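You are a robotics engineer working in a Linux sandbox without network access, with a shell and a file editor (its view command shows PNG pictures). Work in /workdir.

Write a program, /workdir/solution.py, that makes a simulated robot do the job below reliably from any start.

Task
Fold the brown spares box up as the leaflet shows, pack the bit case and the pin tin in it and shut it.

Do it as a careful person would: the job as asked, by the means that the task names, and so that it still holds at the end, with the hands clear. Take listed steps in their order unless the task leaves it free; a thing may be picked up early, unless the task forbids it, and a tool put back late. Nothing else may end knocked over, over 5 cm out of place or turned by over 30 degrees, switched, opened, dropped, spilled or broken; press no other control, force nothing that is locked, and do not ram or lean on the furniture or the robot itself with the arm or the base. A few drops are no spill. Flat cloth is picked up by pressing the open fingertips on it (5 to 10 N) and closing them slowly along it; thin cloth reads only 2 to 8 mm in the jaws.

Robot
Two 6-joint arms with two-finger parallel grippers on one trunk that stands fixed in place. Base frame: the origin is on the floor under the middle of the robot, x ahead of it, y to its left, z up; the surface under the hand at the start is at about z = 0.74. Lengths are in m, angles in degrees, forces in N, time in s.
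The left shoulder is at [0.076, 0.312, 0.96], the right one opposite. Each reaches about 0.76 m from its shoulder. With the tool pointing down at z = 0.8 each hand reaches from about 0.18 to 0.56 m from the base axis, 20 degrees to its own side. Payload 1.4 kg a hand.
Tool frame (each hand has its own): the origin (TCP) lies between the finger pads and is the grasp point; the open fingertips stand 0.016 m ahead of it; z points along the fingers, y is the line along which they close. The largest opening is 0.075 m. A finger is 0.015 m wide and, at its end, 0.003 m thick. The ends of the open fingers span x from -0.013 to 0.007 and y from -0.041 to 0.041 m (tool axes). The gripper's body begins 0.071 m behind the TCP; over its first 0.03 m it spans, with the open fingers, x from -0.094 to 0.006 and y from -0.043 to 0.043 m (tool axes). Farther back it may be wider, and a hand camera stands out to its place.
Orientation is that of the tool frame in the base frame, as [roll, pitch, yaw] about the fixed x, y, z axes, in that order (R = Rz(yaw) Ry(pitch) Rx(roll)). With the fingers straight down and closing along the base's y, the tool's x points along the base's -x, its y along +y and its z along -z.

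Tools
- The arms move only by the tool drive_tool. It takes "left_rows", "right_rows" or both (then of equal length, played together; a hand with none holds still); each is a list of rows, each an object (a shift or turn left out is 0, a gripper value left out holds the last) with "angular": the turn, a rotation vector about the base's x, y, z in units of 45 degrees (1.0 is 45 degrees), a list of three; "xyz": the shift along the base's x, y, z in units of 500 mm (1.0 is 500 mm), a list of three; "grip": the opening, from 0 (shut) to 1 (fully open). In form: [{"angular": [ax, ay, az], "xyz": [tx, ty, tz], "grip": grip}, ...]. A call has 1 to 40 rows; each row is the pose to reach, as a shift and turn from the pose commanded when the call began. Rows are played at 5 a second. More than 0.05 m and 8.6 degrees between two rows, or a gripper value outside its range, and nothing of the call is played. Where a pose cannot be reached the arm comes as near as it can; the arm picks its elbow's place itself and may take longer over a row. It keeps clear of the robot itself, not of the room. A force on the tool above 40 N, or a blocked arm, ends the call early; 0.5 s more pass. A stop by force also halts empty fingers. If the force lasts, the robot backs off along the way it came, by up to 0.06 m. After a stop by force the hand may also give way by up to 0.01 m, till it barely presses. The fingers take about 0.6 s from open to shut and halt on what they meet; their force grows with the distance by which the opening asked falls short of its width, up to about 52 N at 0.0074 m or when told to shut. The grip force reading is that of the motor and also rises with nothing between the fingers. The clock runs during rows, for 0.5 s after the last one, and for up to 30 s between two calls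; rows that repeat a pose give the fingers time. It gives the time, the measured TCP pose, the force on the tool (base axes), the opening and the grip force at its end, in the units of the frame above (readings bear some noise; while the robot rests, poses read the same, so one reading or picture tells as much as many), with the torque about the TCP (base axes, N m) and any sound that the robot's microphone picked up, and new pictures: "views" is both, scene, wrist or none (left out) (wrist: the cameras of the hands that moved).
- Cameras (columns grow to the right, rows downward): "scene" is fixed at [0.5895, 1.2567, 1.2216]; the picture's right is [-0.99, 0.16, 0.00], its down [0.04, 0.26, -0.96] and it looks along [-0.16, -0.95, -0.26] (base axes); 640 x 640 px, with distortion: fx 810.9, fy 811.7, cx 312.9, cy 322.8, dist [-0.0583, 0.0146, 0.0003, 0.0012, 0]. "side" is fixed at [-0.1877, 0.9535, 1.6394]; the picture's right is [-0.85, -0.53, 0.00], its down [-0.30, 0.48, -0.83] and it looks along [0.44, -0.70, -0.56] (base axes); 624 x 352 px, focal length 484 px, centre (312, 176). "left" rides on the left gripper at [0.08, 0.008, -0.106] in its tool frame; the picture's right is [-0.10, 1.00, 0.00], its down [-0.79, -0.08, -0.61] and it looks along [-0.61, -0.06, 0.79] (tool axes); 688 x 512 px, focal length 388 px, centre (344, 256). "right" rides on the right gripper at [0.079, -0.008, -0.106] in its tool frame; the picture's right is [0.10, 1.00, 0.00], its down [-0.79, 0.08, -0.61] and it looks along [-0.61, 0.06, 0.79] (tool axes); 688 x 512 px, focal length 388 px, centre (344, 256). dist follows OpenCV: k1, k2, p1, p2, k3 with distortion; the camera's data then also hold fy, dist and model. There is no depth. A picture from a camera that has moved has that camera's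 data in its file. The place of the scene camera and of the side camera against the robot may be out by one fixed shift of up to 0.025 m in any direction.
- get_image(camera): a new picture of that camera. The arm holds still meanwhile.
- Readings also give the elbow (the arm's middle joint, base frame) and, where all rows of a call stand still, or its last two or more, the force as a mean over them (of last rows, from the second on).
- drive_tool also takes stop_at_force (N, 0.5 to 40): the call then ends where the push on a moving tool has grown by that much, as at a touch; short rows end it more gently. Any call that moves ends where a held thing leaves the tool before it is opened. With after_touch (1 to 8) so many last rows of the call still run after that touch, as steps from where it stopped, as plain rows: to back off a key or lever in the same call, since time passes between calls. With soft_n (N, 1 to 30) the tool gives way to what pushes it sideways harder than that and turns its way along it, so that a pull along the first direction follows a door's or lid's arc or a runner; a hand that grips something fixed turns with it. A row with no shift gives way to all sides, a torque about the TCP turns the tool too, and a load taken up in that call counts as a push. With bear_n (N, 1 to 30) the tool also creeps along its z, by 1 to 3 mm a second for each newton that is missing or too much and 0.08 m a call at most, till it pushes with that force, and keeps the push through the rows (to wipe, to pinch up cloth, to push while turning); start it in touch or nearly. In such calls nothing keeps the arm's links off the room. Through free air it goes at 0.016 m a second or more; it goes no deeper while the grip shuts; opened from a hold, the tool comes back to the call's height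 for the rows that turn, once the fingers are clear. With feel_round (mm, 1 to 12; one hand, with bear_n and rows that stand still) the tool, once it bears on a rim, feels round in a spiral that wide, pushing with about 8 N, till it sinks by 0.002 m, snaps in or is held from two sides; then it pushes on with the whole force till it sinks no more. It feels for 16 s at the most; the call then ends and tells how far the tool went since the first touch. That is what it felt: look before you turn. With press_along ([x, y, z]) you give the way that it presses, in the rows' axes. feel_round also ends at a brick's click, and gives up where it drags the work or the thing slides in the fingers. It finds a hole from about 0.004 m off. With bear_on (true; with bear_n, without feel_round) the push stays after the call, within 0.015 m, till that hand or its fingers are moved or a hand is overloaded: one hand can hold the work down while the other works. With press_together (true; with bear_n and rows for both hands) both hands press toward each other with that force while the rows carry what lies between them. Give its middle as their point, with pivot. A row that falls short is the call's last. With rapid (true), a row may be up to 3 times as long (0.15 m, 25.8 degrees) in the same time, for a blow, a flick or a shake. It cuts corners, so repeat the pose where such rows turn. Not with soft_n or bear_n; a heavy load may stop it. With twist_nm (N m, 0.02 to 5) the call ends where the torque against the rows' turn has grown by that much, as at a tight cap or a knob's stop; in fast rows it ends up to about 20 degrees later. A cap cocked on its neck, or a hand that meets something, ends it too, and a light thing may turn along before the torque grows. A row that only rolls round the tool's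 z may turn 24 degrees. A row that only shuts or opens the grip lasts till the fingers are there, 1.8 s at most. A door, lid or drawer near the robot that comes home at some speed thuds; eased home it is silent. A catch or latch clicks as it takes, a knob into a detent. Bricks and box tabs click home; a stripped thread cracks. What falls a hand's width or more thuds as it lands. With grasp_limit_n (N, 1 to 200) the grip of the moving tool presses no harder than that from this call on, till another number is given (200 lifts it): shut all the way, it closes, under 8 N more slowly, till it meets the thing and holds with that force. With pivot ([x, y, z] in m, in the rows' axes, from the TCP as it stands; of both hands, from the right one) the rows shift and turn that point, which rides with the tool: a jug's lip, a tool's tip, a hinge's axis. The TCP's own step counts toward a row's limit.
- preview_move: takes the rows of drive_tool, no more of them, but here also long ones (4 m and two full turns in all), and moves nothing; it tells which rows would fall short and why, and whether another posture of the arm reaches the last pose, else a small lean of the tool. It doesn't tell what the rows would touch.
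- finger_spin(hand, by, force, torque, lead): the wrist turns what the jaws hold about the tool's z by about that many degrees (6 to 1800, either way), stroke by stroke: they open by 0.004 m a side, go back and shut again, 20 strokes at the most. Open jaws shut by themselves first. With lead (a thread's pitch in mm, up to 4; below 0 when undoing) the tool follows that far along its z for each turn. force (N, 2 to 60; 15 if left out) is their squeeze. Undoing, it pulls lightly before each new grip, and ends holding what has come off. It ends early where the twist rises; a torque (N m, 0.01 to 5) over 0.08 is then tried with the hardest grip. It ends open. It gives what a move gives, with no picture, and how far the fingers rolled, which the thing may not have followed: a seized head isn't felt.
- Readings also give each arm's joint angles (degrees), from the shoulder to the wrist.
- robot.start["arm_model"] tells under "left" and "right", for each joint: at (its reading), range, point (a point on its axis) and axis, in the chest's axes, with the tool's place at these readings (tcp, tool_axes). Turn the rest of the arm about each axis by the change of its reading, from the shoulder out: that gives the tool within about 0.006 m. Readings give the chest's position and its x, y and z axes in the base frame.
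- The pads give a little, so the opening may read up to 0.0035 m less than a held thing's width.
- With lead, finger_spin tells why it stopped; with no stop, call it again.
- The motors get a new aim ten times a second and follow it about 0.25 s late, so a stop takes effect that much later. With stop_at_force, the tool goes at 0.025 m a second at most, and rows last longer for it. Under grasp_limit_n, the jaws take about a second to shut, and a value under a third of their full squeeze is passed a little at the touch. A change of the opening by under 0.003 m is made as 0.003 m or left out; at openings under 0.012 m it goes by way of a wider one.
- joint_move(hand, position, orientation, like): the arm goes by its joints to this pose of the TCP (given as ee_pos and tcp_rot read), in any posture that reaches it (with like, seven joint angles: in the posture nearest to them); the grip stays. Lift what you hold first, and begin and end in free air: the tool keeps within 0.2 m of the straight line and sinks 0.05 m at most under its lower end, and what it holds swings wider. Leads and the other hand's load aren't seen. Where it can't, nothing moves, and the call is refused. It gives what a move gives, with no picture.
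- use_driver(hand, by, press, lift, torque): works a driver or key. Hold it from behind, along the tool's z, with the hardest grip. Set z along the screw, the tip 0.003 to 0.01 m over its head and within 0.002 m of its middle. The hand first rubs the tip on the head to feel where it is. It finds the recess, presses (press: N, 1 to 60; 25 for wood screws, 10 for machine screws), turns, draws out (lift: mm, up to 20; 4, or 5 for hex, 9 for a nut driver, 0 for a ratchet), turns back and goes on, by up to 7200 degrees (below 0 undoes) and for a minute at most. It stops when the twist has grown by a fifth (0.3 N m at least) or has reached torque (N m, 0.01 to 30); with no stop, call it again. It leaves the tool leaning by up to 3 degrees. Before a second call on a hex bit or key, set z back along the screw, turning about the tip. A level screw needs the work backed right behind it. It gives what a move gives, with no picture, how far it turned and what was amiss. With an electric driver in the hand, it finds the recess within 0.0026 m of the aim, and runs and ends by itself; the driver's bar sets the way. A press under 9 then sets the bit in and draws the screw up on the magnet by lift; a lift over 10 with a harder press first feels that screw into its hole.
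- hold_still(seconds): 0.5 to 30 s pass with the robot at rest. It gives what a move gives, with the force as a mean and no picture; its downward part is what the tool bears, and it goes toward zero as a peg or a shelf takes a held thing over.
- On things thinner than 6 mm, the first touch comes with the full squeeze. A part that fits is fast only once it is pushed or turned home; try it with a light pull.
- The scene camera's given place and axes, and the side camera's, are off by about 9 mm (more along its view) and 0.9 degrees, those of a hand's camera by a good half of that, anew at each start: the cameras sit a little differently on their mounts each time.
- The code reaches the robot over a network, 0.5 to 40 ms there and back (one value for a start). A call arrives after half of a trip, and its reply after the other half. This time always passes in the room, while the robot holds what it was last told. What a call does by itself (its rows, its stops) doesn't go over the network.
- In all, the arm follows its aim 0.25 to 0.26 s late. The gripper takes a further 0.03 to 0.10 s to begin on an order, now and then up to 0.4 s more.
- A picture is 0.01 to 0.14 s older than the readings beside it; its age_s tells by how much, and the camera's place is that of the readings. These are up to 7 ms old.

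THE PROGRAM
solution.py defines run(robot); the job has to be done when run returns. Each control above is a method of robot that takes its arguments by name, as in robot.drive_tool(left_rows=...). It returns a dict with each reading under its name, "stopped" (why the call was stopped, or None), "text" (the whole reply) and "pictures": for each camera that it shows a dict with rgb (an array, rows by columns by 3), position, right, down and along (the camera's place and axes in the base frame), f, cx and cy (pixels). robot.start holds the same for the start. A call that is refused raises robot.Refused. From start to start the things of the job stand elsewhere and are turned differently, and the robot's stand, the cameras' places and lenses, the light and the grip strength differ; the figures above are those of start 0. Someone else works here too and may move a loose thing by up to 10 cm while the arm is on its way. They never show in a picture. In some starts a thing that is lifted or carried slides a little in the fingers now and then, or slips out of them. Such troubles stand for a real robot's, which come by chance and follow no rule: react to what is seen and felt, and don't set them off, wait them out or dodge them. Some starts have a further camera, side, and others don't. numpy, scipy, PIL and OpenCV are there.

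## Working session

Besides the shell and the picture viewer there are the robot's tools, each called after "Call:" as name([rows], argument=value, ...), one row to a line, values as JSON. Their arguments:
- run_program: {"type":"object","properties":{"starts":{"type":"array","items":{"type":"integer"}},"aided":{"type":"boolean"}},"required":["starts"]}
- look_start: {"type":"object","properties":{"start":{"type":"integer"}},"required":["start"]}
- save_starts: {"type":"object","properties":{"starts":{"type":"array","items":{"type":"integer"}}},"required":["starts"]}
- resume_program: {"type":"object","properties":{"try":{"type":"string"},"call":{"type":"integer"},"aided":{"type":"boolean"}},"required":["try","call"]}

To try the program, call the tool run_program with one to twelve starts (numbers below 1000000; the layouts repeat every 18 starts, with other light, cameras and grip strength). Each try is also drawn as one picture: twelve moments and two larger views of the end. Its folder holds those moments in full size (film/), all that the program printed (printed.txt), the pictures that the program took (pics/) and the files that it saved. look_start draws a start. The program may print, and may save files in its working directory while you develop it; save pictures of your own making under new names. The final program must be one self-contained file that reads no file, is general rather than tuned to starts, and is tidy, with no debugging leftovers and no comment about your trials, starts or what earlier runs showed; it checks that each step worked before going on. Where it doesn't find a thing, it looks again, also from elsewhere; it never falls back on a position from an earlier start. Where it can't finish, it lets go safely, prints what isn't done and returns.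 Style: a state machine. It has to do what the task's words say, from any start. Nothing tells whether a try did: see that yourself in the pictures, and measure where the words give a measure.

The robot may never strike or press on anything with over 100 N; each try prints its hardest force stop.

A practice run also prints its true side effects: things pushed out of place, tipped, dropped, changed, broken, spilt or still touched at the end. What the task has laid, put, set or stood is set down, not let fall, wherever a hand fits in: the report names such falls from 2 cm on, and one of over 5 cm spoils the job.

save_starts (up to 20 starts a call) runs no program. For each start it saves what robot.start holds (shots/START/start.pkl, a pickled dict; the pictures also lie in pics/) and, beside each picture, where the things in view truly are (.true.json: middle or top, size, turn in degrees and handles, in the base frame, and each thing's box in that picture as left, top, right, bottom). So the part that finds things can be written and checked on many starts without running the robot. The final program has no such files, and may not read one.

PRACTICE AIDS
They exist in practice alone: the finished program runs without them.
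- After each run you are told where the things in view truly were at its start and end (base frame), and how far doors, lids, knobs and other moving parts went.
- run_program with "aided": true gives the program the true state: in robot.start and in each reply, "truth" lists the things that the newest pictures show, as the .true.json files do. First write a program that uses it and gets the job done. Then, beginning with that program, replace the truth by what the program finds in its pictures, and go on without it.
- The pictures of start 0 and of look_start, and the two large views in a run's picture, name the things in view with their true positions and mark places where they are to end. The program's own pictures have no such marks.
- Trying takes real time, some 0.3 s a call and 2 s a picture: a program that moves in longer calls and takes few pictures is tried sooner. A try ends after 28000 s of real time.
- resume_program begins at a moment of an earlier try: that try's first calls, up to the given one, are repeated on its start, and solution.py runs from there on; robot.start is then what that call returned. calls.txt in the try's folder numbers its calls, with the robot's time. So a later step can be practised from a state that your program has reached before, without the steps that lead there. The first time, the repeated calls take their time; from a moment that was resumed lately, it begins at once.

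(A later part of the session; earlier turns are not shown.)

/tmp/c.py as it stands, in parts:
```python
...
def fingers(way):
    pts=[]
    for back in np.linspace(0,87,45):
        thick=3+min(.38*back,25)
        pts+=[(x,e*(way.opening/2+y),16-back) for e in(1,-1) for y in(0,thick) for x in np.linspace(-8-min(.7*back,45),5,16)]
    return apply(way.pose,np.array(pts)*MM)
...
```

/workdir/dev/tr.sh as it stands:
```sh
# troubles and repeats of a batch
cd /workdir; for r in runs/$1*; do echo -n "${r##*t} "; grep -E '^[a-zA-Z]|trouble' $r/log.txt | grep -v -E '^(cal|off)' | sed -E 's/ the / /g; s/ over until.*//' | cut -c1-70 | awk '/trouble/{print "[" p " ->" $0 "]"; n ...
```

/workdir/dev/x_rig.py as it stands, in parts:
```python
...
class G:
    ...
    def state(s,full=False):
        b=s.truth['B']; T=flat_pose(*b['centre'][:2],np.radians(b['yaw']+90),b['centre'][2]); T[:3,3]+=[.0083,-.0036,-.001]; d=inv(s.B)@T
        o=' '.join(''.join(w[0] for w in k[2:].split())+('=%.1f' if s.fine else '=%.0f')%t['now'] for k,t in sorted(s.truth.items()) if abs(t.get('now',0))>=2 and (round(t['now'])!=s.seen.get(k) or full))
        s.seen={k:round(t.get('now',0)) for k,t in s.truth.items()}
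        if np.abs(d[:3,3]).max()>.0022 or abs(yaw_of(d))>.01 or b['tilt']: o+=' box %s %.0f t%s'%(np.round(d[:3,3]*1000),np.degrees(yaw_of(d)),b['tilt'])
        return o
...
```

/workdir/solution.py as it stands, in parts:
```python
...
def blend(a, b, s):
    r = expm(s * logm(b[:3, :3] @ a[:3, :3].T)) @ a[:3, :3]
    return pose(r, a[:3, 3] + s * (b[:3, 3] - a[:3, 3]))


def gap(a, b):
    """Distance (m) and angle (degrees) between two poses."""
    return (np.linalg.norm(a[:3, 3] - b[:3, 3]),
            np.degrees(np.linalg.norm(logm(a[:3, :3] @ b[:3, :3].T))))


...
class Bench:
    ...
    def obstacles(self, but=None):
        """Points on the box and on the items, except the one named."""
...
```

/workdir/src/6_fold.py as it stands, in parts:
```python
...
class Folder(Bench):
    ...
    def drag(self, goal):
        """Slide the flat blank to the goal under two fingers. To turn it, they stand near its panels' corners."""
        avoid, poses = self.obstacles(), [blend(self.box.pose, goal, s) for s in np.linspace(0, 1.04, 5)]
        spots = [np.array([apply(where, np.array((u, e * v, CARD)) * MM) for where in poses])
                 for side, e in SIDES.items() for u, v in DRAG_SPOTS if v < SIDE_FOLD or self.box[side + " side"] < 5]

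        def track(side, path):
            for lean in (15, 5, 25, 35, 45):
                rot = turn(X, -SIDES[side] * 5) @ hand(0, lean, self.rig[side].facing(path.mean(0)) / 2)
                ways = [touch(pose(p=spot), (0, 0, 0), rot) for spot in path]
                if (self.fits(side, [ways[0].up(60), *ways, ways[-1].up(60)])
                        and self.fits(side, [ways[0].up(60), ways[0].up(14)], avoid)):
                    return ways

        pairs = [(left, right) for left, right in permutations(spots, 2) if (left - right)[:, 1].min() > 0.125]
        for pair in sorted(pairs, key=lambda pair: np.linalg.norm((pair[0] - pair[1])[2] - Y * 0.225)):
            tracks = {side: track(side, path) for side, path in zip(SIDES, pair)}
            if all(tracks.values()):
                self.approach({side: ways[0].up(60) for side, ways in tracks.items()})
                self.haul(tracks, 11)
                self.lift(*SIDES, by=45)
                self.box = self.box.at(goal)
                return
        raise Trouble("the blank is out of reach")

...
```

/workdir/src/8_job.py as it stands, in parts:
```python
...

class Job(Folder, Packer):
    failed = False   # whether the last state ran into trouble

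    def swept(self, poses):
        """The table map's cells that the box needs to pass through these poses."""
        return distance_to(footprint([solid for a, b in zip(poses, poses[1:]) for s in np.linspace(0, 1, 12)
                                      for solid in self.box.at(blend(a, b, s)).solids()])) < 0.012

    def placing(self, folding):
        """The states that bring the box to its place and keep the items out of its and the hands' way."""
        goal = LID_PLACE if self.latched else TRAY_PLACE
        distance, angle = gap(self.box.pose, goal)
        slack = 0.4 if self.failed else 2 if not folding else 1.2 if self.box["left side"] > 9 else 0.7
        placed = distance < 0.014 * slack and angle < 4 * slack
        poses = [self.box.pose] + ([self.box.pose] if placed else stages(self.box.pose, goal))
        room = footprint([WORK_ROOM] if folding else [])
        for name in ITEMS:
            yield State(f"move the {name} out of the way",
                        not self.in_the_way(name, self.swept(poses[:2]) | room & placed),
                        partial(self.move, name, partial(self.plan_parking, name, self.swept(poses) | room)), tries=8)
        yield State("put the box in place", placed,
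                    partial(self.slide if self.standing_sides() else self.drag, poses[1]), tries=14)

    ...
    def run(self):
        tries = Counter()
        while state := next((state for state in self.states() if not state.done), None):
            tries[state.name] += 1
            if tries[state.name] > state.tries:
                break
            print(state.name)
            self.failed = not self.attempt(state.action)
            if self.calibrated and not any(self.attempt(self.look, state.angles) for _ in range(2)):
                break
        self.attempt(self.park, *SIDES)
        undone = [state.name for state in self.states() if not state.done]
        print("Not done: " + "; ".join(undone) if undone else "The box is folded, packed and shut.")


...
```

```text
truly, at the end (base frame, m): brown spares box middle [0.334, 0.101, 0.741], turned -83.0 degrees; bit case middle [0.336, 0.066, 0.752], turned 8.0 degrees; brown spares box inside top [0.335, 0.101, 0.743], turned -83.0 degrees; brown spares box left side middle [0.323, 0.191, 0.763], turned to 91.2 degrees (shut 90.0, open 0.0); brown spares box left lid wing middle [0.329, 0.186, 0.767], turned to 94.9 degrees (shut 90.0, open 0.0); brown spares box left front ear middle [0.269, 0.158, 0.762], turned to 89.6 degrees (shut 90.0, open 0.0); brown spares box wall top middle [0.276, 0.094, 0.785], turned to 78.1 degrees (shut 90.0, open 0.0); brown spares box left back ear middle [0.384, 0.174, 0.762], turned to 89.4 degrees (shut 90.0, open 0.0); brown spares box lid middle [0.341, 0.102, 0.782], turned to 94.7 degrees (shut 90.0, open 0.0); brown spares box inner wall middle [0.279, 0.095, 0.765], turned to 100.7 degrees (shut 90.0, open 0.0); brown spares box front wall middle [0.272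, 0.094, 0.763], turned to 89.5 degrees (shut 90.0, open 0.0); brown spares box lid flap middle [0.284, 0.095, 0.763], turned to 84.8 degrees (shut 90.0, open 0.0); brown spares box back wall middle [0.396, 0.108, 0.763], turned to 87.2 degrees (shut 90.0, open 0.0); brown spares box right front ear middle [0.283, 0.03, 0.763], turned to 89.6 degrees (shut 90.0, open 0.0); brown spares box right lid wing middle [0.349, 0.016, 0.767], turned to 94.8 degrees (shut 90.0, open 0.0); box leaflet middle [0.535, -0.55, 0.873], turned -90.0 degrees
truly, parts that move: brown spares box left side turns from 90 (shut) to 0 (open) degrees: 0 at the start, -0.1 to 135.4 on the way, 91.2 at the end; brown spares box left back ear turns from 90 (shut) to 0 (open) degrees: 0 at the start, -2.1 to 162.6 on the way, 89.4 at the end; brown spares box left front ear turns from 90 (shut) to 0 (open) degrees: -0 at the start, -2.1 to 150.1 on the way, 89.6 at the end; brown spares box back wall turns from 90 (shut) to 0 (open) degrees: -0 at the start, -0.7 to 90.6 on the way, 87.2 at the end; brown spares box front wall turns from 90 (shut) to 0 (open) degrees: -0 at the start, -0 to 91 on the way, 89.5 at the end; brown spares box right front ear turns from 90 (shut) to 0 (open) degrees: -0 at the start, -6.1 to 152.9 on the way, 89.6 at the end; brown spares box right side turns from 90 (shut) to 0 (open) degrees: 0 at the start, 0 to 137.3 on the way, 89.6 at the end; brown spares box wall top turns from 90 (shut) to 0 (open) degrees: -0 at the start, -0 to 88 on the way, 78.1 at the end
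calls 387 real 1804 troubles 0 The box is folded, packed and shut.

start 201: the program ran to its end; ended at 802 s after 383 calls; force stops 0; side effects: none; picture: runs/127_start201/film.png
truly, at the start (base frame, m): brown spares box middle [0.297, 0.082, 0.741], turned -94.0 degrees; bit case middle [0.298, -0.153, 0.749], turned -121.0 degrees; brown spares box inside top [0.299, 0.082, 0.743], turned -94.0 degrees; pin tin middle [0.485, 0.367, 0.749], turned 105.0 degrees; brown spares box right side middle [0.289, -0.031, 0.741], turned to 0.0 degrees (shut 90.0, open 0.0); brown spares box right front ear middle [0.204, -0.025, 0.741], turned to -0.0 degrees (shut 90.0, open 0.0); brown spares box right back ear middle [0.371, -0.037, 0.741], turned to 0.0 degrees (shut 90.0, open 0.0); brown spares box front wall middle [0.214, 0.088, 0.741], turned to -0.0 degrees (shut 90.0, open 0.0); brown spares box wall top middle [0.189, 0.09, 0.741], turned to -0.0 degrees (shut 90.0, open 0.0); brown spares box back wall middle [0.38, 0.076, 0.741], turned to -0.0 degrees (shut 90.0, open 0.0); brown spares box inner wall middle [0.165, 0.092, 0.741], turned to 0.0 degrees (shut 90.0, open 0.0); brown spares box right lid wing middle [0.453, -0.032, 0.741], turned to 0.0 degrees (shut 90.0, open 0.0); brown spares box lid middle [0.458, 0.07, 0.741], turned to -0.0 degrees (shut 90.0, open 0.0); brown spares box left side middle [0.305, 0.195, 0.741], turned to 0.0 degrees (shut 90.0, open 0.0); brown spares box left front ear middle [0.22, 0.201, 0.741], turned to -0.0 degrees (shut 90.0, open 0.0); brown spares box left back ear middle [0.388, 0.189, 0.741], turned to 0.0 degrees (shut 90.0, open 0.0)
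truly, at the end (base frame, m): brown spares box middle [0.326, 0.102, 0.741], turned -83.0 degrees; bit case middle [0.332, 0.069, 0.752], turned -172.0 degrees; brown spares box inside top [0.328, 0.102, 0.743], turned -83.0 degrees; pin tin middle [0.322, 0.139, 0.752], turned 7.0 degrees; brown spares box left lid wing middle [0.32, 0.188, 0.767], turned to 94.4 degrees (shut 90.0, open 0.0); brown spares box left side middle [0.314, 0.193, 0.763], turned to 89.7 degrees (shut 90.0, open 0.0); brown spares box left front ear middle [0.26, 0.159, 0.763], turned to 89.6 degrees (shut 90.0, open 0.0); brown spares box wall top middle [0.268, 0.095, 0.785], turned to 77.8 degrees (shut 90.0, open 0.0); brown spares box left back ear middle [0.376, 0.176, 0.763], turned to 89.3 degrees (shut 90.0, open 0.0); brown spares box lid middle [0.333, 0.103, 0.783], turned to 94.2 degrees (shut 90.0, open 0.0); brown spares box inner wall middle [0.272, 0.095, 0.765], turned to 101.0 degrees (shut 90.0, open 0.0); brown spares box lid flap middle [0.276, 0.096, 0.765], turned to 85.4 degrees (shut 90.0, open 0.0); brown spares box front wall middle [0.265, 0.094, 0.763], turned to 89.5 degrees (shut 90.0, open 0.0); box leaflet middle [0.53, -0.413, 0.873], turned -95.0 degrees; brown spares box back wall middle [0.388, 0.11, 0.763], turned to 87.2 degrees (shut 90.0, open 0.0); brown spares box right front ear middle [0.277, 0.03, 0.763], turned to 89.5 degrees (shut 90.0, open 0.0)
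truly, parts that move: brown spares box right side turns from 90 (shut) to 0 (open) degrees: 0 at the start, 0 to 137 on the way, 89.4 at the end; brown spares box right front ear turns from 90 (shut) to 0 (open) degrees: -0 at the start, -5.4 to 152.4 on the way, 89.5 at the end; brown spares box right back ear turns from 90 (shut) to 0 (open) degrees: 0 at the start, -5.4 to 160.4 on the way, 89.3 at the end; brown spares box front wall turns from 90 (shut) to 0 (open) degrees: -0 at the start, -0 to 91.2 on the way, 89.5 at the end; brown spares box wall top turns from 90 (shut) to 0 (open) degrees: -0 at the start, -0 to 89.3 on the way, 77.8 at the end; brown spares box back wall turns from 90 (shut) to 0 (open) degrees: -0 at the start, -0.7 to 90.6 on the way, 87.2 at the end; brown spares box inner wall turns from 90 (shut) to 0 (open) degrees: 0 at the start, 0 to 110 on the way, 101 at the end; brown spares box right lid wing turns from 90 (shut) to 0 (open) degrees: 0 at the start, 0 to 172 on the way, 93.7 at the end
calls 383 real 1791 troubles 0 The box is folded, packed and shut.

start 202: the program ran to its end; ended at 829 s after 399 calls; force stops 0; side effects: none; picture: runs/127_start202/film.png
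truly, at the start (base frame, m): brown spares box middle [0.465, -0.073, 0.741], turned -85.0 degrees; bit case middle [0.621, -0.22, 0.749], turned -168.0 degrees; brown spares box inside top [0.466, -0.073, 0.743], turned -85.0 degrees; pin tin middle [0.529, 0.251, 0.749], turned -38.0 degrees; brown spares box right front ear middle [0.39, -0.194, 0.741], turned to -0.0 degrees (shut 90.0, open 0.0); box leaflet middle [0.626, -0.512, 0.873], turned -91.0 degrees; brown spares box right side middle [0.475, -0.186, 0.741], turned to 0.0 degrees (shut 90.0, open 0.0)
truly, at the end (base frame, m): brown spares box middle [0.335, 0.106, 0.741], turned -84.0 degrees; bit case middle [0.342, 0.068, 0.752], turned -173.0 degrees; pin tin middle [0.33, 0.143, 0.752], turned 6.0 degrees; brown spares box left lid wing middle [0.33, 0.192, 0.769], turned to 95.2 degrees (shut 90.0, open 0.0); brown spares box left side middle [0.325, 0.197, 0.763], turned to 89.1 degrees (shut 90.0, open 0.0); brown spares box left front ear middle [0.27, 0.164, 0.763], turned to 89.5 degrees (shut 90.0, open 0.0); brown spares box wall top middle [0.277, 0.1, 0.785], turned to 76.5 degrees (shut 90.0, open 0.0); brown spares box left back ear middle [0.386, 0.179, 0.763], turned to 89.5 degrees (shut 90.0, open 0.0); brown spares box lid middle [0.342, 0.107, 0.784], turned to 92.9 degrees (shut 90.0, open 0.0); brown spares box lid flap middle [0.285, 0.101, 0.767], turned to 86.6 degrees (shut 90.0, open 0.0); brown spares box inner wall middle [0.28, 0.1, 0.765], turned to 102.3 degrees (shut 90.0, open 0.0); brown spares box front wall middle [0.273, 0.1, 0.763], turned to 89.5 degrees (shut 90.0, open 0.0); brown spares box back wall middle [0.397, 0.113, 0.763], turned to 87.1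 degrees (shut 90.0, open 0.0); brown spares box right front ear middle [0.283, 0.035, 0.763], turned to 89.5 degrees (shut 90.0, open 0.0); brown spares box right lid wing middle [0.348, 0.021, 0.769], turned to 92.8 degrees (shut 90.0, open 0.0); brown spares box right back ear middle [0.4, 0.045, 0.763], turned to 89.6 degrees (shut 90.0, open 0.0)
truly, parts that move: brown spares box right front ear turns from 90 (shut) to 0 (open) degrees: -0 at the start, -3.1 to 161 on the way, 89.5 at the end; brown spares box right side turns from 90 (shut) to 0 (open) degrees: 0 at the start, -0.1 to 135.9 on the way, 89.1 at the end; brown spares box inner wall turns from 90 (shut) to 0 (open) degrees: 0 at the start, 0 to 111.2 on the way, 102.3 at the end; brown spares box wall top turns from 90 (shut) to 0 (open) degrees: -0 at the start, -0 to 80.6 on the way, 76.5 at the end; brown spares box front wall turns from 90 (shut) to 0 (open) degrees: -0 at the start, -0 to 91.4 on the way, 89.5 at the end; brown spares box left front ear turns from 90 (shut) to 0 (open) degrees: -0 at the start, -2.7 to 149.3 on the way, 89.5 at the end; brown spares box right back ear turns from 90 (shut) to 0 (open) degrees: 0 at the start, -3.1 to 166 on the way, 89.6 at the end; brown spares box left side turns from 90 (shut) to 0 (open) degrees: 0 at the start, -0.1 to 135.7 on the way, 89.1 at the end
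calls 399 real 1865 troubles 0 The box is folded, packed and shut.

start 209: the program ran to its end; ended at 734 s after 357 calls; force stops 0; side effects: none; picture: runs/127_start209/film.png
truly, at the start (base frame, m): brown spares box middle [0.457, 0.059, 0.741], turned 163.0 degrees; bit case middle [0.609, -0.18, 0.749], turned 4.0 degrees; brown spares box inside top [0.456, 0.057, 0.743], turned 163.0 degrees; pin tin middle [0.635, 0.152, 0.749], turned 112.0 degrees; brown spares box right front ear middle [0.375, 0.174, 0.741], turned to -0.0 degrees (shut 90.0, open 0.0); brown spares box right side middle [0.349, 0.092, 0.741], turned to 0.0 degrees (shut 90.0, open 0.0); brown spares box wall top middle [0.489, 0.162, 0.741], turned to -0.0 degrees (shut 90.0, open 0.0); brown spares box front wall middle [0.482, 0.138, 0.741], turned to -0.0 degrees (shut 90.0, open 0.0); brown spares box inner wall middle [0.496, 0.185, 0.741], turned to 0.0 degrees (shut 90.0, open 0.0); brown spares box right back ear middle [0.325, 0.013, 0.741], turned to 0.0 degrees (shut 90.0, open 0.0); brown spares box back wall middle [0.432, -0.021, 0.741], turned to -0.0 degrees (shut 90.0, open 0.0); brown spares box right lid wing middle [0.31, -0.067, 0.741], turned to 0.0 degrees (shut 90.0, open 0.0); brown spares box left front ear middle [0.59, 0.106, 0.741], turned to -0.0 degrees (shut 90.0, open 0.0); brown spares box left side middle [0.565, 0.025, 0.741], turned to 0.0 degrees (shut 90.0, open 0.0); brown spares box lid middle [0.409, -0.095, 0.741], turned to -0.0 degrees (shut 90.0, open 0.0); box leaflet middle [0.626, -0.468, 0.873], turned -93.0 degrees
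truly, at the end (base frame, m): brown spares box middle [0.389, 0.09, 0.742], turned -90.0 degrees; bit case middle [0.609, -0.18, 0.749], turned 4.0 degrees; brown spares box inside top [0.391, 0.09, 0.743], turned -90.0 degrees; pin tin middle [0.344, 0.395, 0.749], turned 112.0 degrees; brown spares box left front ear middle [0.331, 0.155, 0.764], turned to 89.5 degrees (shut 90.0, open 0.0); brown spares box left side middle [0.389, 0.182, 0.763], turned to 88.6 degrees (shut 90.0, open 0.0); brown spares box wall top middle [0.33, 0.09, 0.785], turned to 80.4 degrees (shut 90.0, open 0.0); brown spares box front wall middle [0.327, 0.09, 0.763], turned to 89.4 degrees (shut 90.0, open 0.0); brown spares box inner wall middle [0.334, 0.09, 0.765], turned to 98.5 degrees (shut 90.0, open 0.0); brown spares box left back ear middle [0.447, 0.157, 0.764], turned to 90.5 degrees (shut 90.0, open 0.0); brown spares box right front ear middle [0.33, 0.025, 0.764], turned to 89.5 degrees (shut 90.0, open 0.0); brown spares box right side middle [0.388, -0.002, 0.763], turned to 88.6 degrees (shut 90.0, open 0.0)
truly, parts that move: brown spares box right front ear turns from 90 (shut) to 0 (open) degrees: -0 at the start, -4.4 to 160 on the way, 89.5 at the end; brown spares box right side turns from 90 (shut) to 0 (open) degrees: 0 at the start, -0.1 to 136.5 on the way, 88.6 at the end; brown spares box wall top turns from 90 (shut) to 0 (open) degrees: -0 at the start, -0.1 to 81 on the way, 80.4 at the end; brown spares box front wall turns from 90 (shut) to 0 (open) degrees: -0 at the start, -0.1 to 91.4 on the way, 89.4 at the end; brown spares box inner wall turns from 90 (shut) to 0 (open) degrees: 0 at the start, 0 to 111.6 on the way, 98.5 at the end; brown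 spares box right back ear turns from 90 (shut) to 0 (open) degrees: 0 at the start, -4.4 to 162.3 on the way, 91.4 at the end; brown spares box back wall turns from 90 (shut) to 0 (open) degrees: -0 at the start, -0.7 to 1 on the way, -0.2 at the end; brown spares box right lid wing turns from 90 (shut) to 0 (open) degrees: 0 at the start, 0 to 1 on the way, 0.9 at the end
calls 357 real 1432 troubles 0 Not done: put the box in place; fold the back up; crease the lid; fold the left wing in; fold the right wing in; fold the flap in; pack the bit case; pack the pin tin; shut the lid
```

```bash
cd /workdir; sh dev/tr.sh 127; grep -v '^  #[0-9]* [lr] \|refine' runs/127_start209/log.txt | cut -c1-200 | head -90
```

```text
192 
193 
194 
195 
196 
197 
198 
199 
200 
201 
202 
209 
== #0 t=0 real=0
find the blank
cal rms 16.17 mean 4.07 18 [] [ 5.7 24.4] [ 2.7 -0.9  4. ] [-0.1 -0.2  0.  -3.  -1.4  1.9] [-1.2 -1.3  3.1] [ 6.8 -4.   2.2] [-0.2  0.1  0.1 -1.5  2.1 -0.7] [0.9 1.5 5.7]
cal rms 1.03 mean 0.79 17 [] [ 5.5 25.2] [ 2.8 -1.4  4.4] [-0.2 -0.5  0.3 -3.2 -1.5  1.6] [-1.4 -2.3  4. ] [ 6.8 -4.   2.2] [-0.3  0.1  0.1 -1.5  2.1 -0.7] [1.1 2.5 5.8]
  #53 t=72 saw [466.1  50.8] -107.9 box[-5 -11 1]  
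off [ 9.1 -8.2] -0.9
== #53 t=72 real=166 bc [ 617. -187.] err[2.7 3.3] 1 pt [647.4 141.3] err[-0.5 -1.8] 1
put the box in place
  #62 t=90 saw [394.1  83.2] -108.5 box[-2 1 -0]  
== #62 t=90 real=206 bc [ 617. -187.] err[2.7 3.3] 1 pt [645.3 148.3] err[ 6.9 -2.5] 1
put the box in place
  #74 t=112 saw [386.8 108.8] -64.5 box[2 2 -0]  
== #74 t=112 real=268 bc [ 617. -187.] err[2.7 3.3] 1 pt [645.2 148.2] err[ 6.8 -2.3] 1
put the box in place
  #81 >> None ["left hand out of reach, approached as far as the arm can: row 1 (row 1: the arm would meet the robot's body; short by 0.008 m and 2.0 degrees)"]
  #88 t=134 saw [388.9  89.1] -43.0 box[0 3 0]  
== #88 t=134 real=322 bc [ 617. -187.] err[2.7 3.3] 1 pt [645.3 148.2] err[ 6.8 -2.4] 0
move the pin tin out of the way
  #99 t=162 saw [388.7  89.5] -43.0 box[1 2 0]  
== #99 t=162 real=375 bc [ 617. -187.] err[2.7 3.3] 1 pt [353.1 397.7] err[10.5  1.4] 0
put the box in place
  #111 t=183 saw [384.9 100.8] -15.2 box[1 -1 0]  
== #111 t=183 real=423 bc [ 617. -187.] err[2.7 3.3] 1 pt [354.3 397.5] err[9.8 0.4] 1
put the box in place
  #123 t=204 saw [388.   90.7] -4.5 box[2 -2 -0]  
== #123 t=204 real=459 bc [ 617. -187.] err[2.7 3.3] 1 pt [353.5 397.5] err[10.2  1.2] 0
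put the box in place
  #134 t=223 saw [387.8  89.3] -3.3 box[2 -2 -1]  
== #134 t=223 real=492 bc [ 617. -187.] err[2.7 3.3] 1 pt [352.9 396.9] err[9.8 1.9] -0
put the box in place
  #144 t=241 saw [387.4  88.9] -3.0 box[2 -2 -1]  
== #144 t=241 real=523 bc [ 617. -187.] err[2.7 3.3] 1 pt [353.  396.4] err[9.3 2. ] 0
put the box in place
  #153 t=258 saw [387.4  88.7] -3.0 box[2 -2 -1]  
== #153 t=258 real=548 bc [ 617. -187.] err[2.7 3.3] 1 pt [353.4 396.8] err[9.5 1.5] -0
put the box in place
  #162 t=275 saw [387.6  88.8] -2.9 box[2 -2 0]  
== #162 t=275 real=572 bc [ 617. -187.] err[2.7 3.3] 1 pt [353.3 397.1] err[9.9 1.5] 0
put the box in place
  #171 t=292 saw [387.8  89. ] -2.9 box[2 -2 0]  
== #171 t=292 real=596 bc [ 617. -187.] err[2.7 3.3] 1 pt [353.2 397.6] err[10.3  1.4] 0
put the box in place
  #180 t=310 saw [387.6  88.8] -2.9 box[2 -2 0]  
== #180 t=310 real=621 bc [ 617. -187.] err[2.7 3.3] 1 pt [353.3 397. ] err[9.7 1.6] 0
put the box in place
  #189 t=327 saw [387.8  88.7] -2.9 box[2 -2 -0]  
== #189 t=327 real=644 bc [ 617. -187.] err[2.7 3.3] 1 pt [353.7 397.2] err[9.8 1. ] 0
put the box in place
  #198 t=344 saw [387.6  88.7] -2.8 box[2 -3 -0]  
== #198 t=344 real=664 bc [ 617. -187.] err[2.7 3.3] 1 pt [353.  396.9] err[9.7 1.8] -0
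feel the base
cal rms 1.13 mean 0.85 17 [1.5 0. ] [ 5.5 24.9] [3.  0.5 2.1] [-0.3 -0.4  0.  -2.9 -1.4  1.5] [-1.1 -2.4 -0.5] [ 6.8 -4.   2.2] [-0.3  0.1  0.1 -1.5  2.1 -0.7] [0.8 2.6 5.7]
  #215 t=378 saw [388.6  85.8] -3.2 box[1 0 0]  
== #215 t=378 real=707 bc [ 617. -187.] err[2.7 3.3] 1 pt [357.1 394.7] err[ 6.2 -1.2] -0
put the box in place
  #224 t=395 saw [386.8  89.8] -1.8 box[2 -2 -0]  
== #224 t=395 real=734 bc [ 617. -187.] err[2.7 3.3] 1 pt [353.2 397.2] err[10.   1.6] 0
lift the left side
  #234 t=431 saw [387.4  92.2] -2.0 box[1 -1 0] ls=14/14 
== #234 t=431 real=787 bc [ 617. -187.] err[2.7 3.3] 1 pt [353.1 395.8] err[8.7 2.1] 1
fold the left side up
  #245 t=457 saw [387.8  91. ] -2.3 box[1 -0 0] ls=80/78 
== #245 t=457 real=829 bc [ 617. -187.] err[2.7 3.3] 1 pt [357.  395.9] err[ 7.4 -1.5] -0
lift the right side
  #255 t=494 saw [386.8  90.6] -1.8 box[2 -3 -0] rs=16/14 
== #255 t=494 real=905 bc [ 617. -187.] err[2.7 3.3] 1 pt [353.3 398.5] err[11.1  1. ] -1
fold the right side up
  #266 t=520 saw [387.4  90.1] -1.9 box[1 -2 0] rs=82/78 
== #266 t=520 real=971 bc [ 617. -187.] err[2.7 3.3] 1 pt [353.4 396.1] err[8.9 1.8] 2
fold the left ears in
  #285 t=572 saw [387.   87.8] -2.2 box[2 1 0] ls=74/78 lfe=86/86 lbe=93/91 
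== #285 t=572 real=1056 bc [ 617. -187.] err[2.7 3.3] 1 pt [353.6 397.3] err[9.9 1.1] 0
fold the right ears in
  #304 t=624 saw [387.2  88.6] -1.9 box[2 -1 0] rs=84/79 rfe=91/90 rbe=90/92 
== #304 t=624 real=1142 bc [ 617. -187.] err[2.7 3.3] 1 pt [353.5 396. ] err[8.8 1.7] 1
fold the front up
  #322 t=665 saw [391.4  85.3] -2.8 box[0 1 -0] front=47/48 
== #322 t=665 real=1233 bc [ 617. -187.] err[2.7 3.3] 1 pt [353.7 398. ] err[10.6  0.8] -0
roll the front over until its tabs click
  #330 t=677 saw [395.8  79.9] -0.4 box[-0 1 -0] rs=92/88 front=47/47 
  #351 >> None ['heard: click, click']
  #356 t=729 saw [397.8  84.2] -1.0 box[1 -1 0] front=89/89 top=85/80 inner=95/98 ls=89/89 rs=90/89 
== #356 t=729 real=1424 bc [ 617. -187.] err[2.7 3.3] 1 pt [353.2 397.9] err[10.6  1.2] 1
== #357 t=734 real=1432 bc [ 617. -187.] err[2.7 3.3] 1 pt [353.2 397.9] err[10.6  1.2] 1
Not done: put the box in place; fold the back up; crease the lid; fold the left wing in; fold the right wing in; fold the flap in; pack the bit case; pack the pin tin; shut the lid
```

```bash
cd /workdir; awk '/== #123 /,/== #153 /' runs/127_start209/log.txt | cut -c1-200; for r in runs/127_* runs/126_* runs/125_*; do echo -n "$r "; awk '/^feel the base|^lift the left/{exit} /^put the box/{n++} / saw /{s=s" "$(NF-3)} END{print n}' $r/log.txt; done; for r in runs/127_* runs/126_*; do echo $r $(awk '/^feel the base/{exit} / saw /{print}' $r/log.txt | sed 's/.*saw \[\([^]]*\)\] *\([-0-9.]*\).*/(\1 \2)/' | tr -s ' '); done
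```

```text
== #123 t=204 real=459 bc [ 617. -187.] err[2.7 3.3] 1 pt [353.5 397.5] err[10.2  1.2] 0
put the box in place
  #124 l [ -0.7 113.2  62.4] F[0 0 1] w0.0/37 r [   1.  -113.3   63.5] F[0 1 0] w0.0/41  box[2 -2 -0]
  #126 l [  0.4 113.   15.3] F[-1  1  0] w0.0/37 r [  -0.1 -114.4   15.3] F[0 0 1] w0.0/41  box[2 -2 -0]
  #127 l [ -9.  110.    6.8] F[ 6  4 14] w0.0/37 r [   4.2 -118.4    6. ] F[-5  3 12] w0.0/40  box[2 -4 1]
  #128 l [ -9.8 109.7   7. ] F[ 6  3 15] w0.0/37 r [   5.  -118.7    5.8] F[-5  2 10] w0.0/40  box[2 -4 1]
  #129 l [-10.9 109.4   7.1] F[ 7  3 12] w0.0/36 r [   5.  -118.5    5.8] F[-7  0 13] w0.0/41  box[2 -4 1]
  #130 l [-13.1 108.9  17.2] F[ 1 -1 -1] w0.0/37 r [   4.9 -116.6   17.7] F[ 0  0 -1] w0.0/41  box[2 -4 1]
  #131 l [-12.1 108.7  61.9] F[ 2  0 -1] w0.0/37 r [   4.7 -116.5   61.9] F[-1  0  0] w0.0/41  box[2 -4 1]
   refine 471 0.87
  #134 t=223 saw [387.8  89.3] -3.3 box[2 -2 -1]  
== #134 t=223 real=492 bc [ 617. -187.] err[2.7 3.3] 1 pt [352.9 396.9] err[9.8 1.9] -0
put the box in place
  #135 l [  0.6 112.1  62.8] F[1 0 1] w0.0/40 r [   1.1 -113.7   62.8] F[0 0 0] w0.0/39  box[2 -2 -1]
  #137 l [  0.8 112.6  15.2] F[-1  0  0] w0.0/41 r [  -0.7 -114.4   14.3] F[ 0 -1 -1] w0.0/39  box[2 -2 -1]
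  #138 l [ -7.  111.1   7.1] F[ 5  3 15] w0.0/40 r [   2.5 -117.3    5.9] F[-7  2 12] w0.0/39  box[2 -2 -1]
  #139 l [ -8.7 110.2   7.1] F[ 6  2 12] w0.0/41 r [   2.9 -117.5    5.8] F[-6  1 13] w0.0/39  box[2 -2 -1]
  #140 l [-12.  110.4  16.1] F[-1  0  0] w0.0/41 r [   2.  -115.4   16.5] F[1 0 0] w0.0/39  box[2 -2 -1]
  #141 l [-10.4 110.2  62.2] F[1 0 0] w0.0/41 r [   2.3 -115.4   62.4] F[1 0 0] w0.0/39  box[2 -2 -1]
   refine 461 0.93
  #144 t=241 saw [387.4  88.9] -3.0 box[2 -2 -1]  
== #144 t=241 real=523 bc [ 617. -187.] err[2.7 3.3] 1 pt [353.  396.4] err[9.3 2. ] 0
put the box in place
  #145 l [ -0.5 113.2  62.6] F[0 0 0] w0.0/41 r [   0.6 -114.4   61.9] F[0 0 0] w0.0/41  box[2 -2 -1]
  #147 l [ -0.1 112.9  15.9] F[0 0 0] w0.0/41 r [  -0.  -114.5   14.9] F[2 0 1] w0.0/41  box[2 -2 -1]
  #148 l [ -7.2 112.    6.6] F[ 6  3 14] w0.0/41 r [   2.6 -117.5    5.7] F[-5  2 13] w0.0/41  box[2 -2 -1]
  #149 l [-10.4 112.   16.3] F[ 0  1 -2] w0.0/41 r [   2.1 -116.    16.3] F[-1  1  0] w0.0/41  box[2 -2 -1]
  #150 l [ -9.3 111.9  62.3] F[0 1 0] w0.0/41 r [   2.4 -115.4   61.4] F[ 0 -1  0] w0.0/41  box[2 -2 -1]
   refine 468 0.93
  #153 t=258 saw [387.4  88.7] -3.0 box[2 -2 -1]  
== #153 t=258 real=548 bc [ 617. -187.] err[2.7 3.3] 1 pt [353.4 396.8] err[9.5 1.5] -0
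runs/127_start192 1
runs/127_start193 2
runs/127_start194 1
runs/127_start195 2
runs/127_start196 2
runs/127_start197 2
runs/127_start198 2
runs/127_start199 2
runs/127_start200 2
runs/127_start201 1
runs/127_start202 2
runs/127_start209 13
runs/126_start143 2
runs/126_start155 8
runs/126_start166 2
runs/126_start168 1
runs/126_start173 8
runs/126_start191 5
runs/125_start155 8
runs/125_start165 1
runs/125_start166 2
runs/125_start167 1
runs/125_start168 1
runs/125_start170 2
runs/125_start173 6
runs/125_start191 5
runs/127_start192 (291.8 53.7 -6.8) (383.3 88.3 -2.3) (383.4 88.1 -2.2)
runs/127_start193 (368.2 125. 20.5) (379.3 87.4 6.4) (379.7 87.3 2.6) (379.5 87.2 2.7)
runs/127_start194 (376. 71.9 -5.8) (383.9 87.1 -0.7) (383.7 87. -0.7)
runs/127_start195 (299.3 59.7 -16.6) (298.5 58.5 -16.9) (298.7 58.6 -16.9) (298.6 59. -16.9) (391.9 94.9 -6.9) (384.2 88.2 -1.1)
runs/127_start196 (357.2 -73.8 22.7) (356.5 -72.9 23.0) (378.1 58.3 5.5) (383.4 83.3 0.7)
runs/127_start197 (470.2 59.3 27.8) (468.9 60.7 28.3) (393. 84.3 6.0) (386.6 90.4 2.3)
runs/127_start198 (321.6 29.2 -30.5) (321.2 28.7 -30.6) (377.2 88.9 -8.4) (382.3 90.3 -0.5)
runs/127_start199 (416.6 -51.8 -4.0) (415.6 -51.9 -4.2) (390.9 73.6 -1.3) (385.6 85.7 -0.9)
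runs/127_start200 (293.9 -52.4 19.0) (293.3 -51.6 19.2) (373.5 75. 0.1) (384.8 87.1 0.4)
runs/127_start201 (302.1 85.5 -4.1) (384.4 85.7 -0.9) (384.6 86. -1.0)
runs/127_start202 (465.1 -77.1 5.0) (464.1 -77.6 5.2) (464.3 -77.6 5.2) (386.9 75.8 0.1) (384.2 89. -0.4)
runs/127_start209 (466.1 50.8 -107.9) (394.1 83.2 -108.5) (386.8 108.8 -64.5) (388.9 89.1 -43.0) (388.7 89.5 -43.0) (384.9 100.8 -15.2) (388. 90.7 -4.5) (387.8 89.3 -3.3) (387.4 88.9 -3.0) (387.4 88.7 -3.0) (387.6 88.8 -2.9) (387.8 89. -2.9) (387.6 88.8 -2.9) (387.8 88.7 -2.9) (387.6 88.7 -2.8)
runs/126_start143 (469.5 58.7 28.2) (468. 60.1 28.6) (392.3 84.9 6.8) (384.9 87.1 1.0)
runs/126_start155 (465.3 52.9 -107.9) (464.3 53. -108.1) (392.9 84.8 -108.3) (388.8 111.7 -61.6) (387.1 91.8 -61.8) (384.3 88.5 -40.8) (383.9 103.1 -8.6) (386.6 90.6 -3.3) (386.3 90.3 -3.0) (386.7 89.7 -2.5)
runs/126_start166 (463.3 -76. 5.0) (462.4 -76.2 5.2) (462.3 -76.3 5.0) (388.5 76.6 -0.2) (383.8 87.7 -0.1)
runs/126_start168 (327.5 -11.7 2.7) (383.8 78.2 -0.1) (383.8 78.6 -0.3)
runs/126_start173 (466.2 51. -108.0) (391.2 83.8 -108.9) (389.1 112.9 -59.6) (386.5 90.8 -59.8) (387.8 97.9 -49.6) (387.7 98. -49.5) (377.7 104.2 -11.2) (386. 84.8 -4.0) (386.9 89.9 -2.9) (387.1 89.7 -2.7)
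runs/126_start191 (465.9 51. -107.9) (387.7 84.3 -107.2) (386.1 107. -57.3) (380.3 105.5 -35.5) (380.3 105.9 -35.3) (386. 94.7 -7.3) (386.1 88.5 -2.6)
```

```bash
cd /workdir; python3 - <<'E'
p='src/6_fold.py'; s=open(p).read()
old='''        """Slide the flat blank to the goal under two fingers. To turn it, they stand near its panels' corners."""
        avoid, poses = self.obstacles(), [blend(self.box.pose, goal, s) for s in np.linspace(0, 1.04, 5)]
'''
new='''        """Slide the flat blank to the goal under two fingers. To turn it, they stand near its panels' corners.
        It stays a little behind them, so they go a little too far."""
        distance, angle = gap(self.box.pose, goal)
        share = 1.04 + 0.003 / (distance + 0.002 * angle)
        avoid, poses = self.obstacles(), [blend(self.box.pose, goal, s) for s in np.linspace(0, share, 5)]
'''
assert old in s; s=s.replace(old,new); open(p,'w').write(s)
p='src/8_job.py'; s=open(p).read()
old=s[s.index('class Job(Folder, Packer):'):s.index('    def swept(')]
new='''class Job(Folder, Packer):
    def __init__(self, robot):
        super().__init__(robot)
        self.tries = Counter()   # how often each state has been run
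        self.failed = False      # whether the last one ran into trouble

    def slack(self, folding):
        """How loosely the box may be placed: least after trouble, and more the longer it has been tried."""
        if self.failed:
            return 0.4
        if not folding:
            return 2
        return 1.2 if self.box["left side"] > 9 else min(1.2, 0.66 + 0.04 * self.tries["put the box in place"])

'''
s=s.replace(old,new)
s=s.replace('''        distance, angle = gap(self.box.pose, goal)
        slack = 0.4 if self.failed else 2 if not folding else 1.2 if self.box["left side"] > 9 else 0.7
        placed = distance < 0.014 * slack and angle < 4 * slack
''','''        distance, angle = gap(self.box.pose, goal)
        placed = max(distance / 0.014, angle / 4) < self.slack(folding)
''')
s=s.replace("poses[1]), tries=14)","poses[1]), tries=22)")
s=s.replace('''        tries = Counter()
        while state''','''        while state''').replace('''            tries[state.name] += 1
            if tries[state.name] > state.tries:''','''            self.tries[state.name] += 1
            if self.tries[state.name] > state.tries:''')
open(p,'w').write(s)
E
sed -n 26,55p src/8_job.py; awk 'length>120' src/*.py; V=True sh dev/go.sh 'lift the left side' 12; python3 -c "import ast;ast.parse(open('solution.py').read())"
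```

```text
class Job(Folder, Packer):
    def __init__(self, robot):
        super().__init__(robot)
        self.tries = Counter()   # how often each state has been run
        self.failed = False      # whether the last one ran into trouble

    def slack(self, folding):
        """How loosely the box may be placed: least after trouble, and more the longer it has been tried."""
        if self.failed:
            return 0.4
        if not folding:
            return 2
        return 1.2 if self.box["left side"] > 9 else min(1.2, 0.66 + 0.04 * self.tries["put the box in place"])

    def swept(self, poses):
        """The table map's cells that the box needs to pass through these poses."""
        return distance_to(footprint([solid for a, b in zip(poses, poses[1:]) for s in np.linspace(0, 1, 12)
                                      for solid in self.box.at(blend(a, b, s)).solids()])) < 0.012

    def placing(self, folding):
        """The states that bring the box to its place and keep the items out of its and the hands' way."""
        goal = LID_PLACE if self.latched else TRAY_PLACE
        distance, angle = gap(self.box.pose, goal)
        placed = max(distance / 0.014, angle / 4) < self.slack(folding)
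        poses = [self.box.pose] + ([self.box.pose] if placed else stages(self.box.pose, goal))
        room = footprint([WORK_ROOM] if folding else [])
        for name in ITEMS:
            yield State(f"move the {name} out of the way",
                        not self.in_the_way(name, self.swept(poses[:2]) | room & placed),
```

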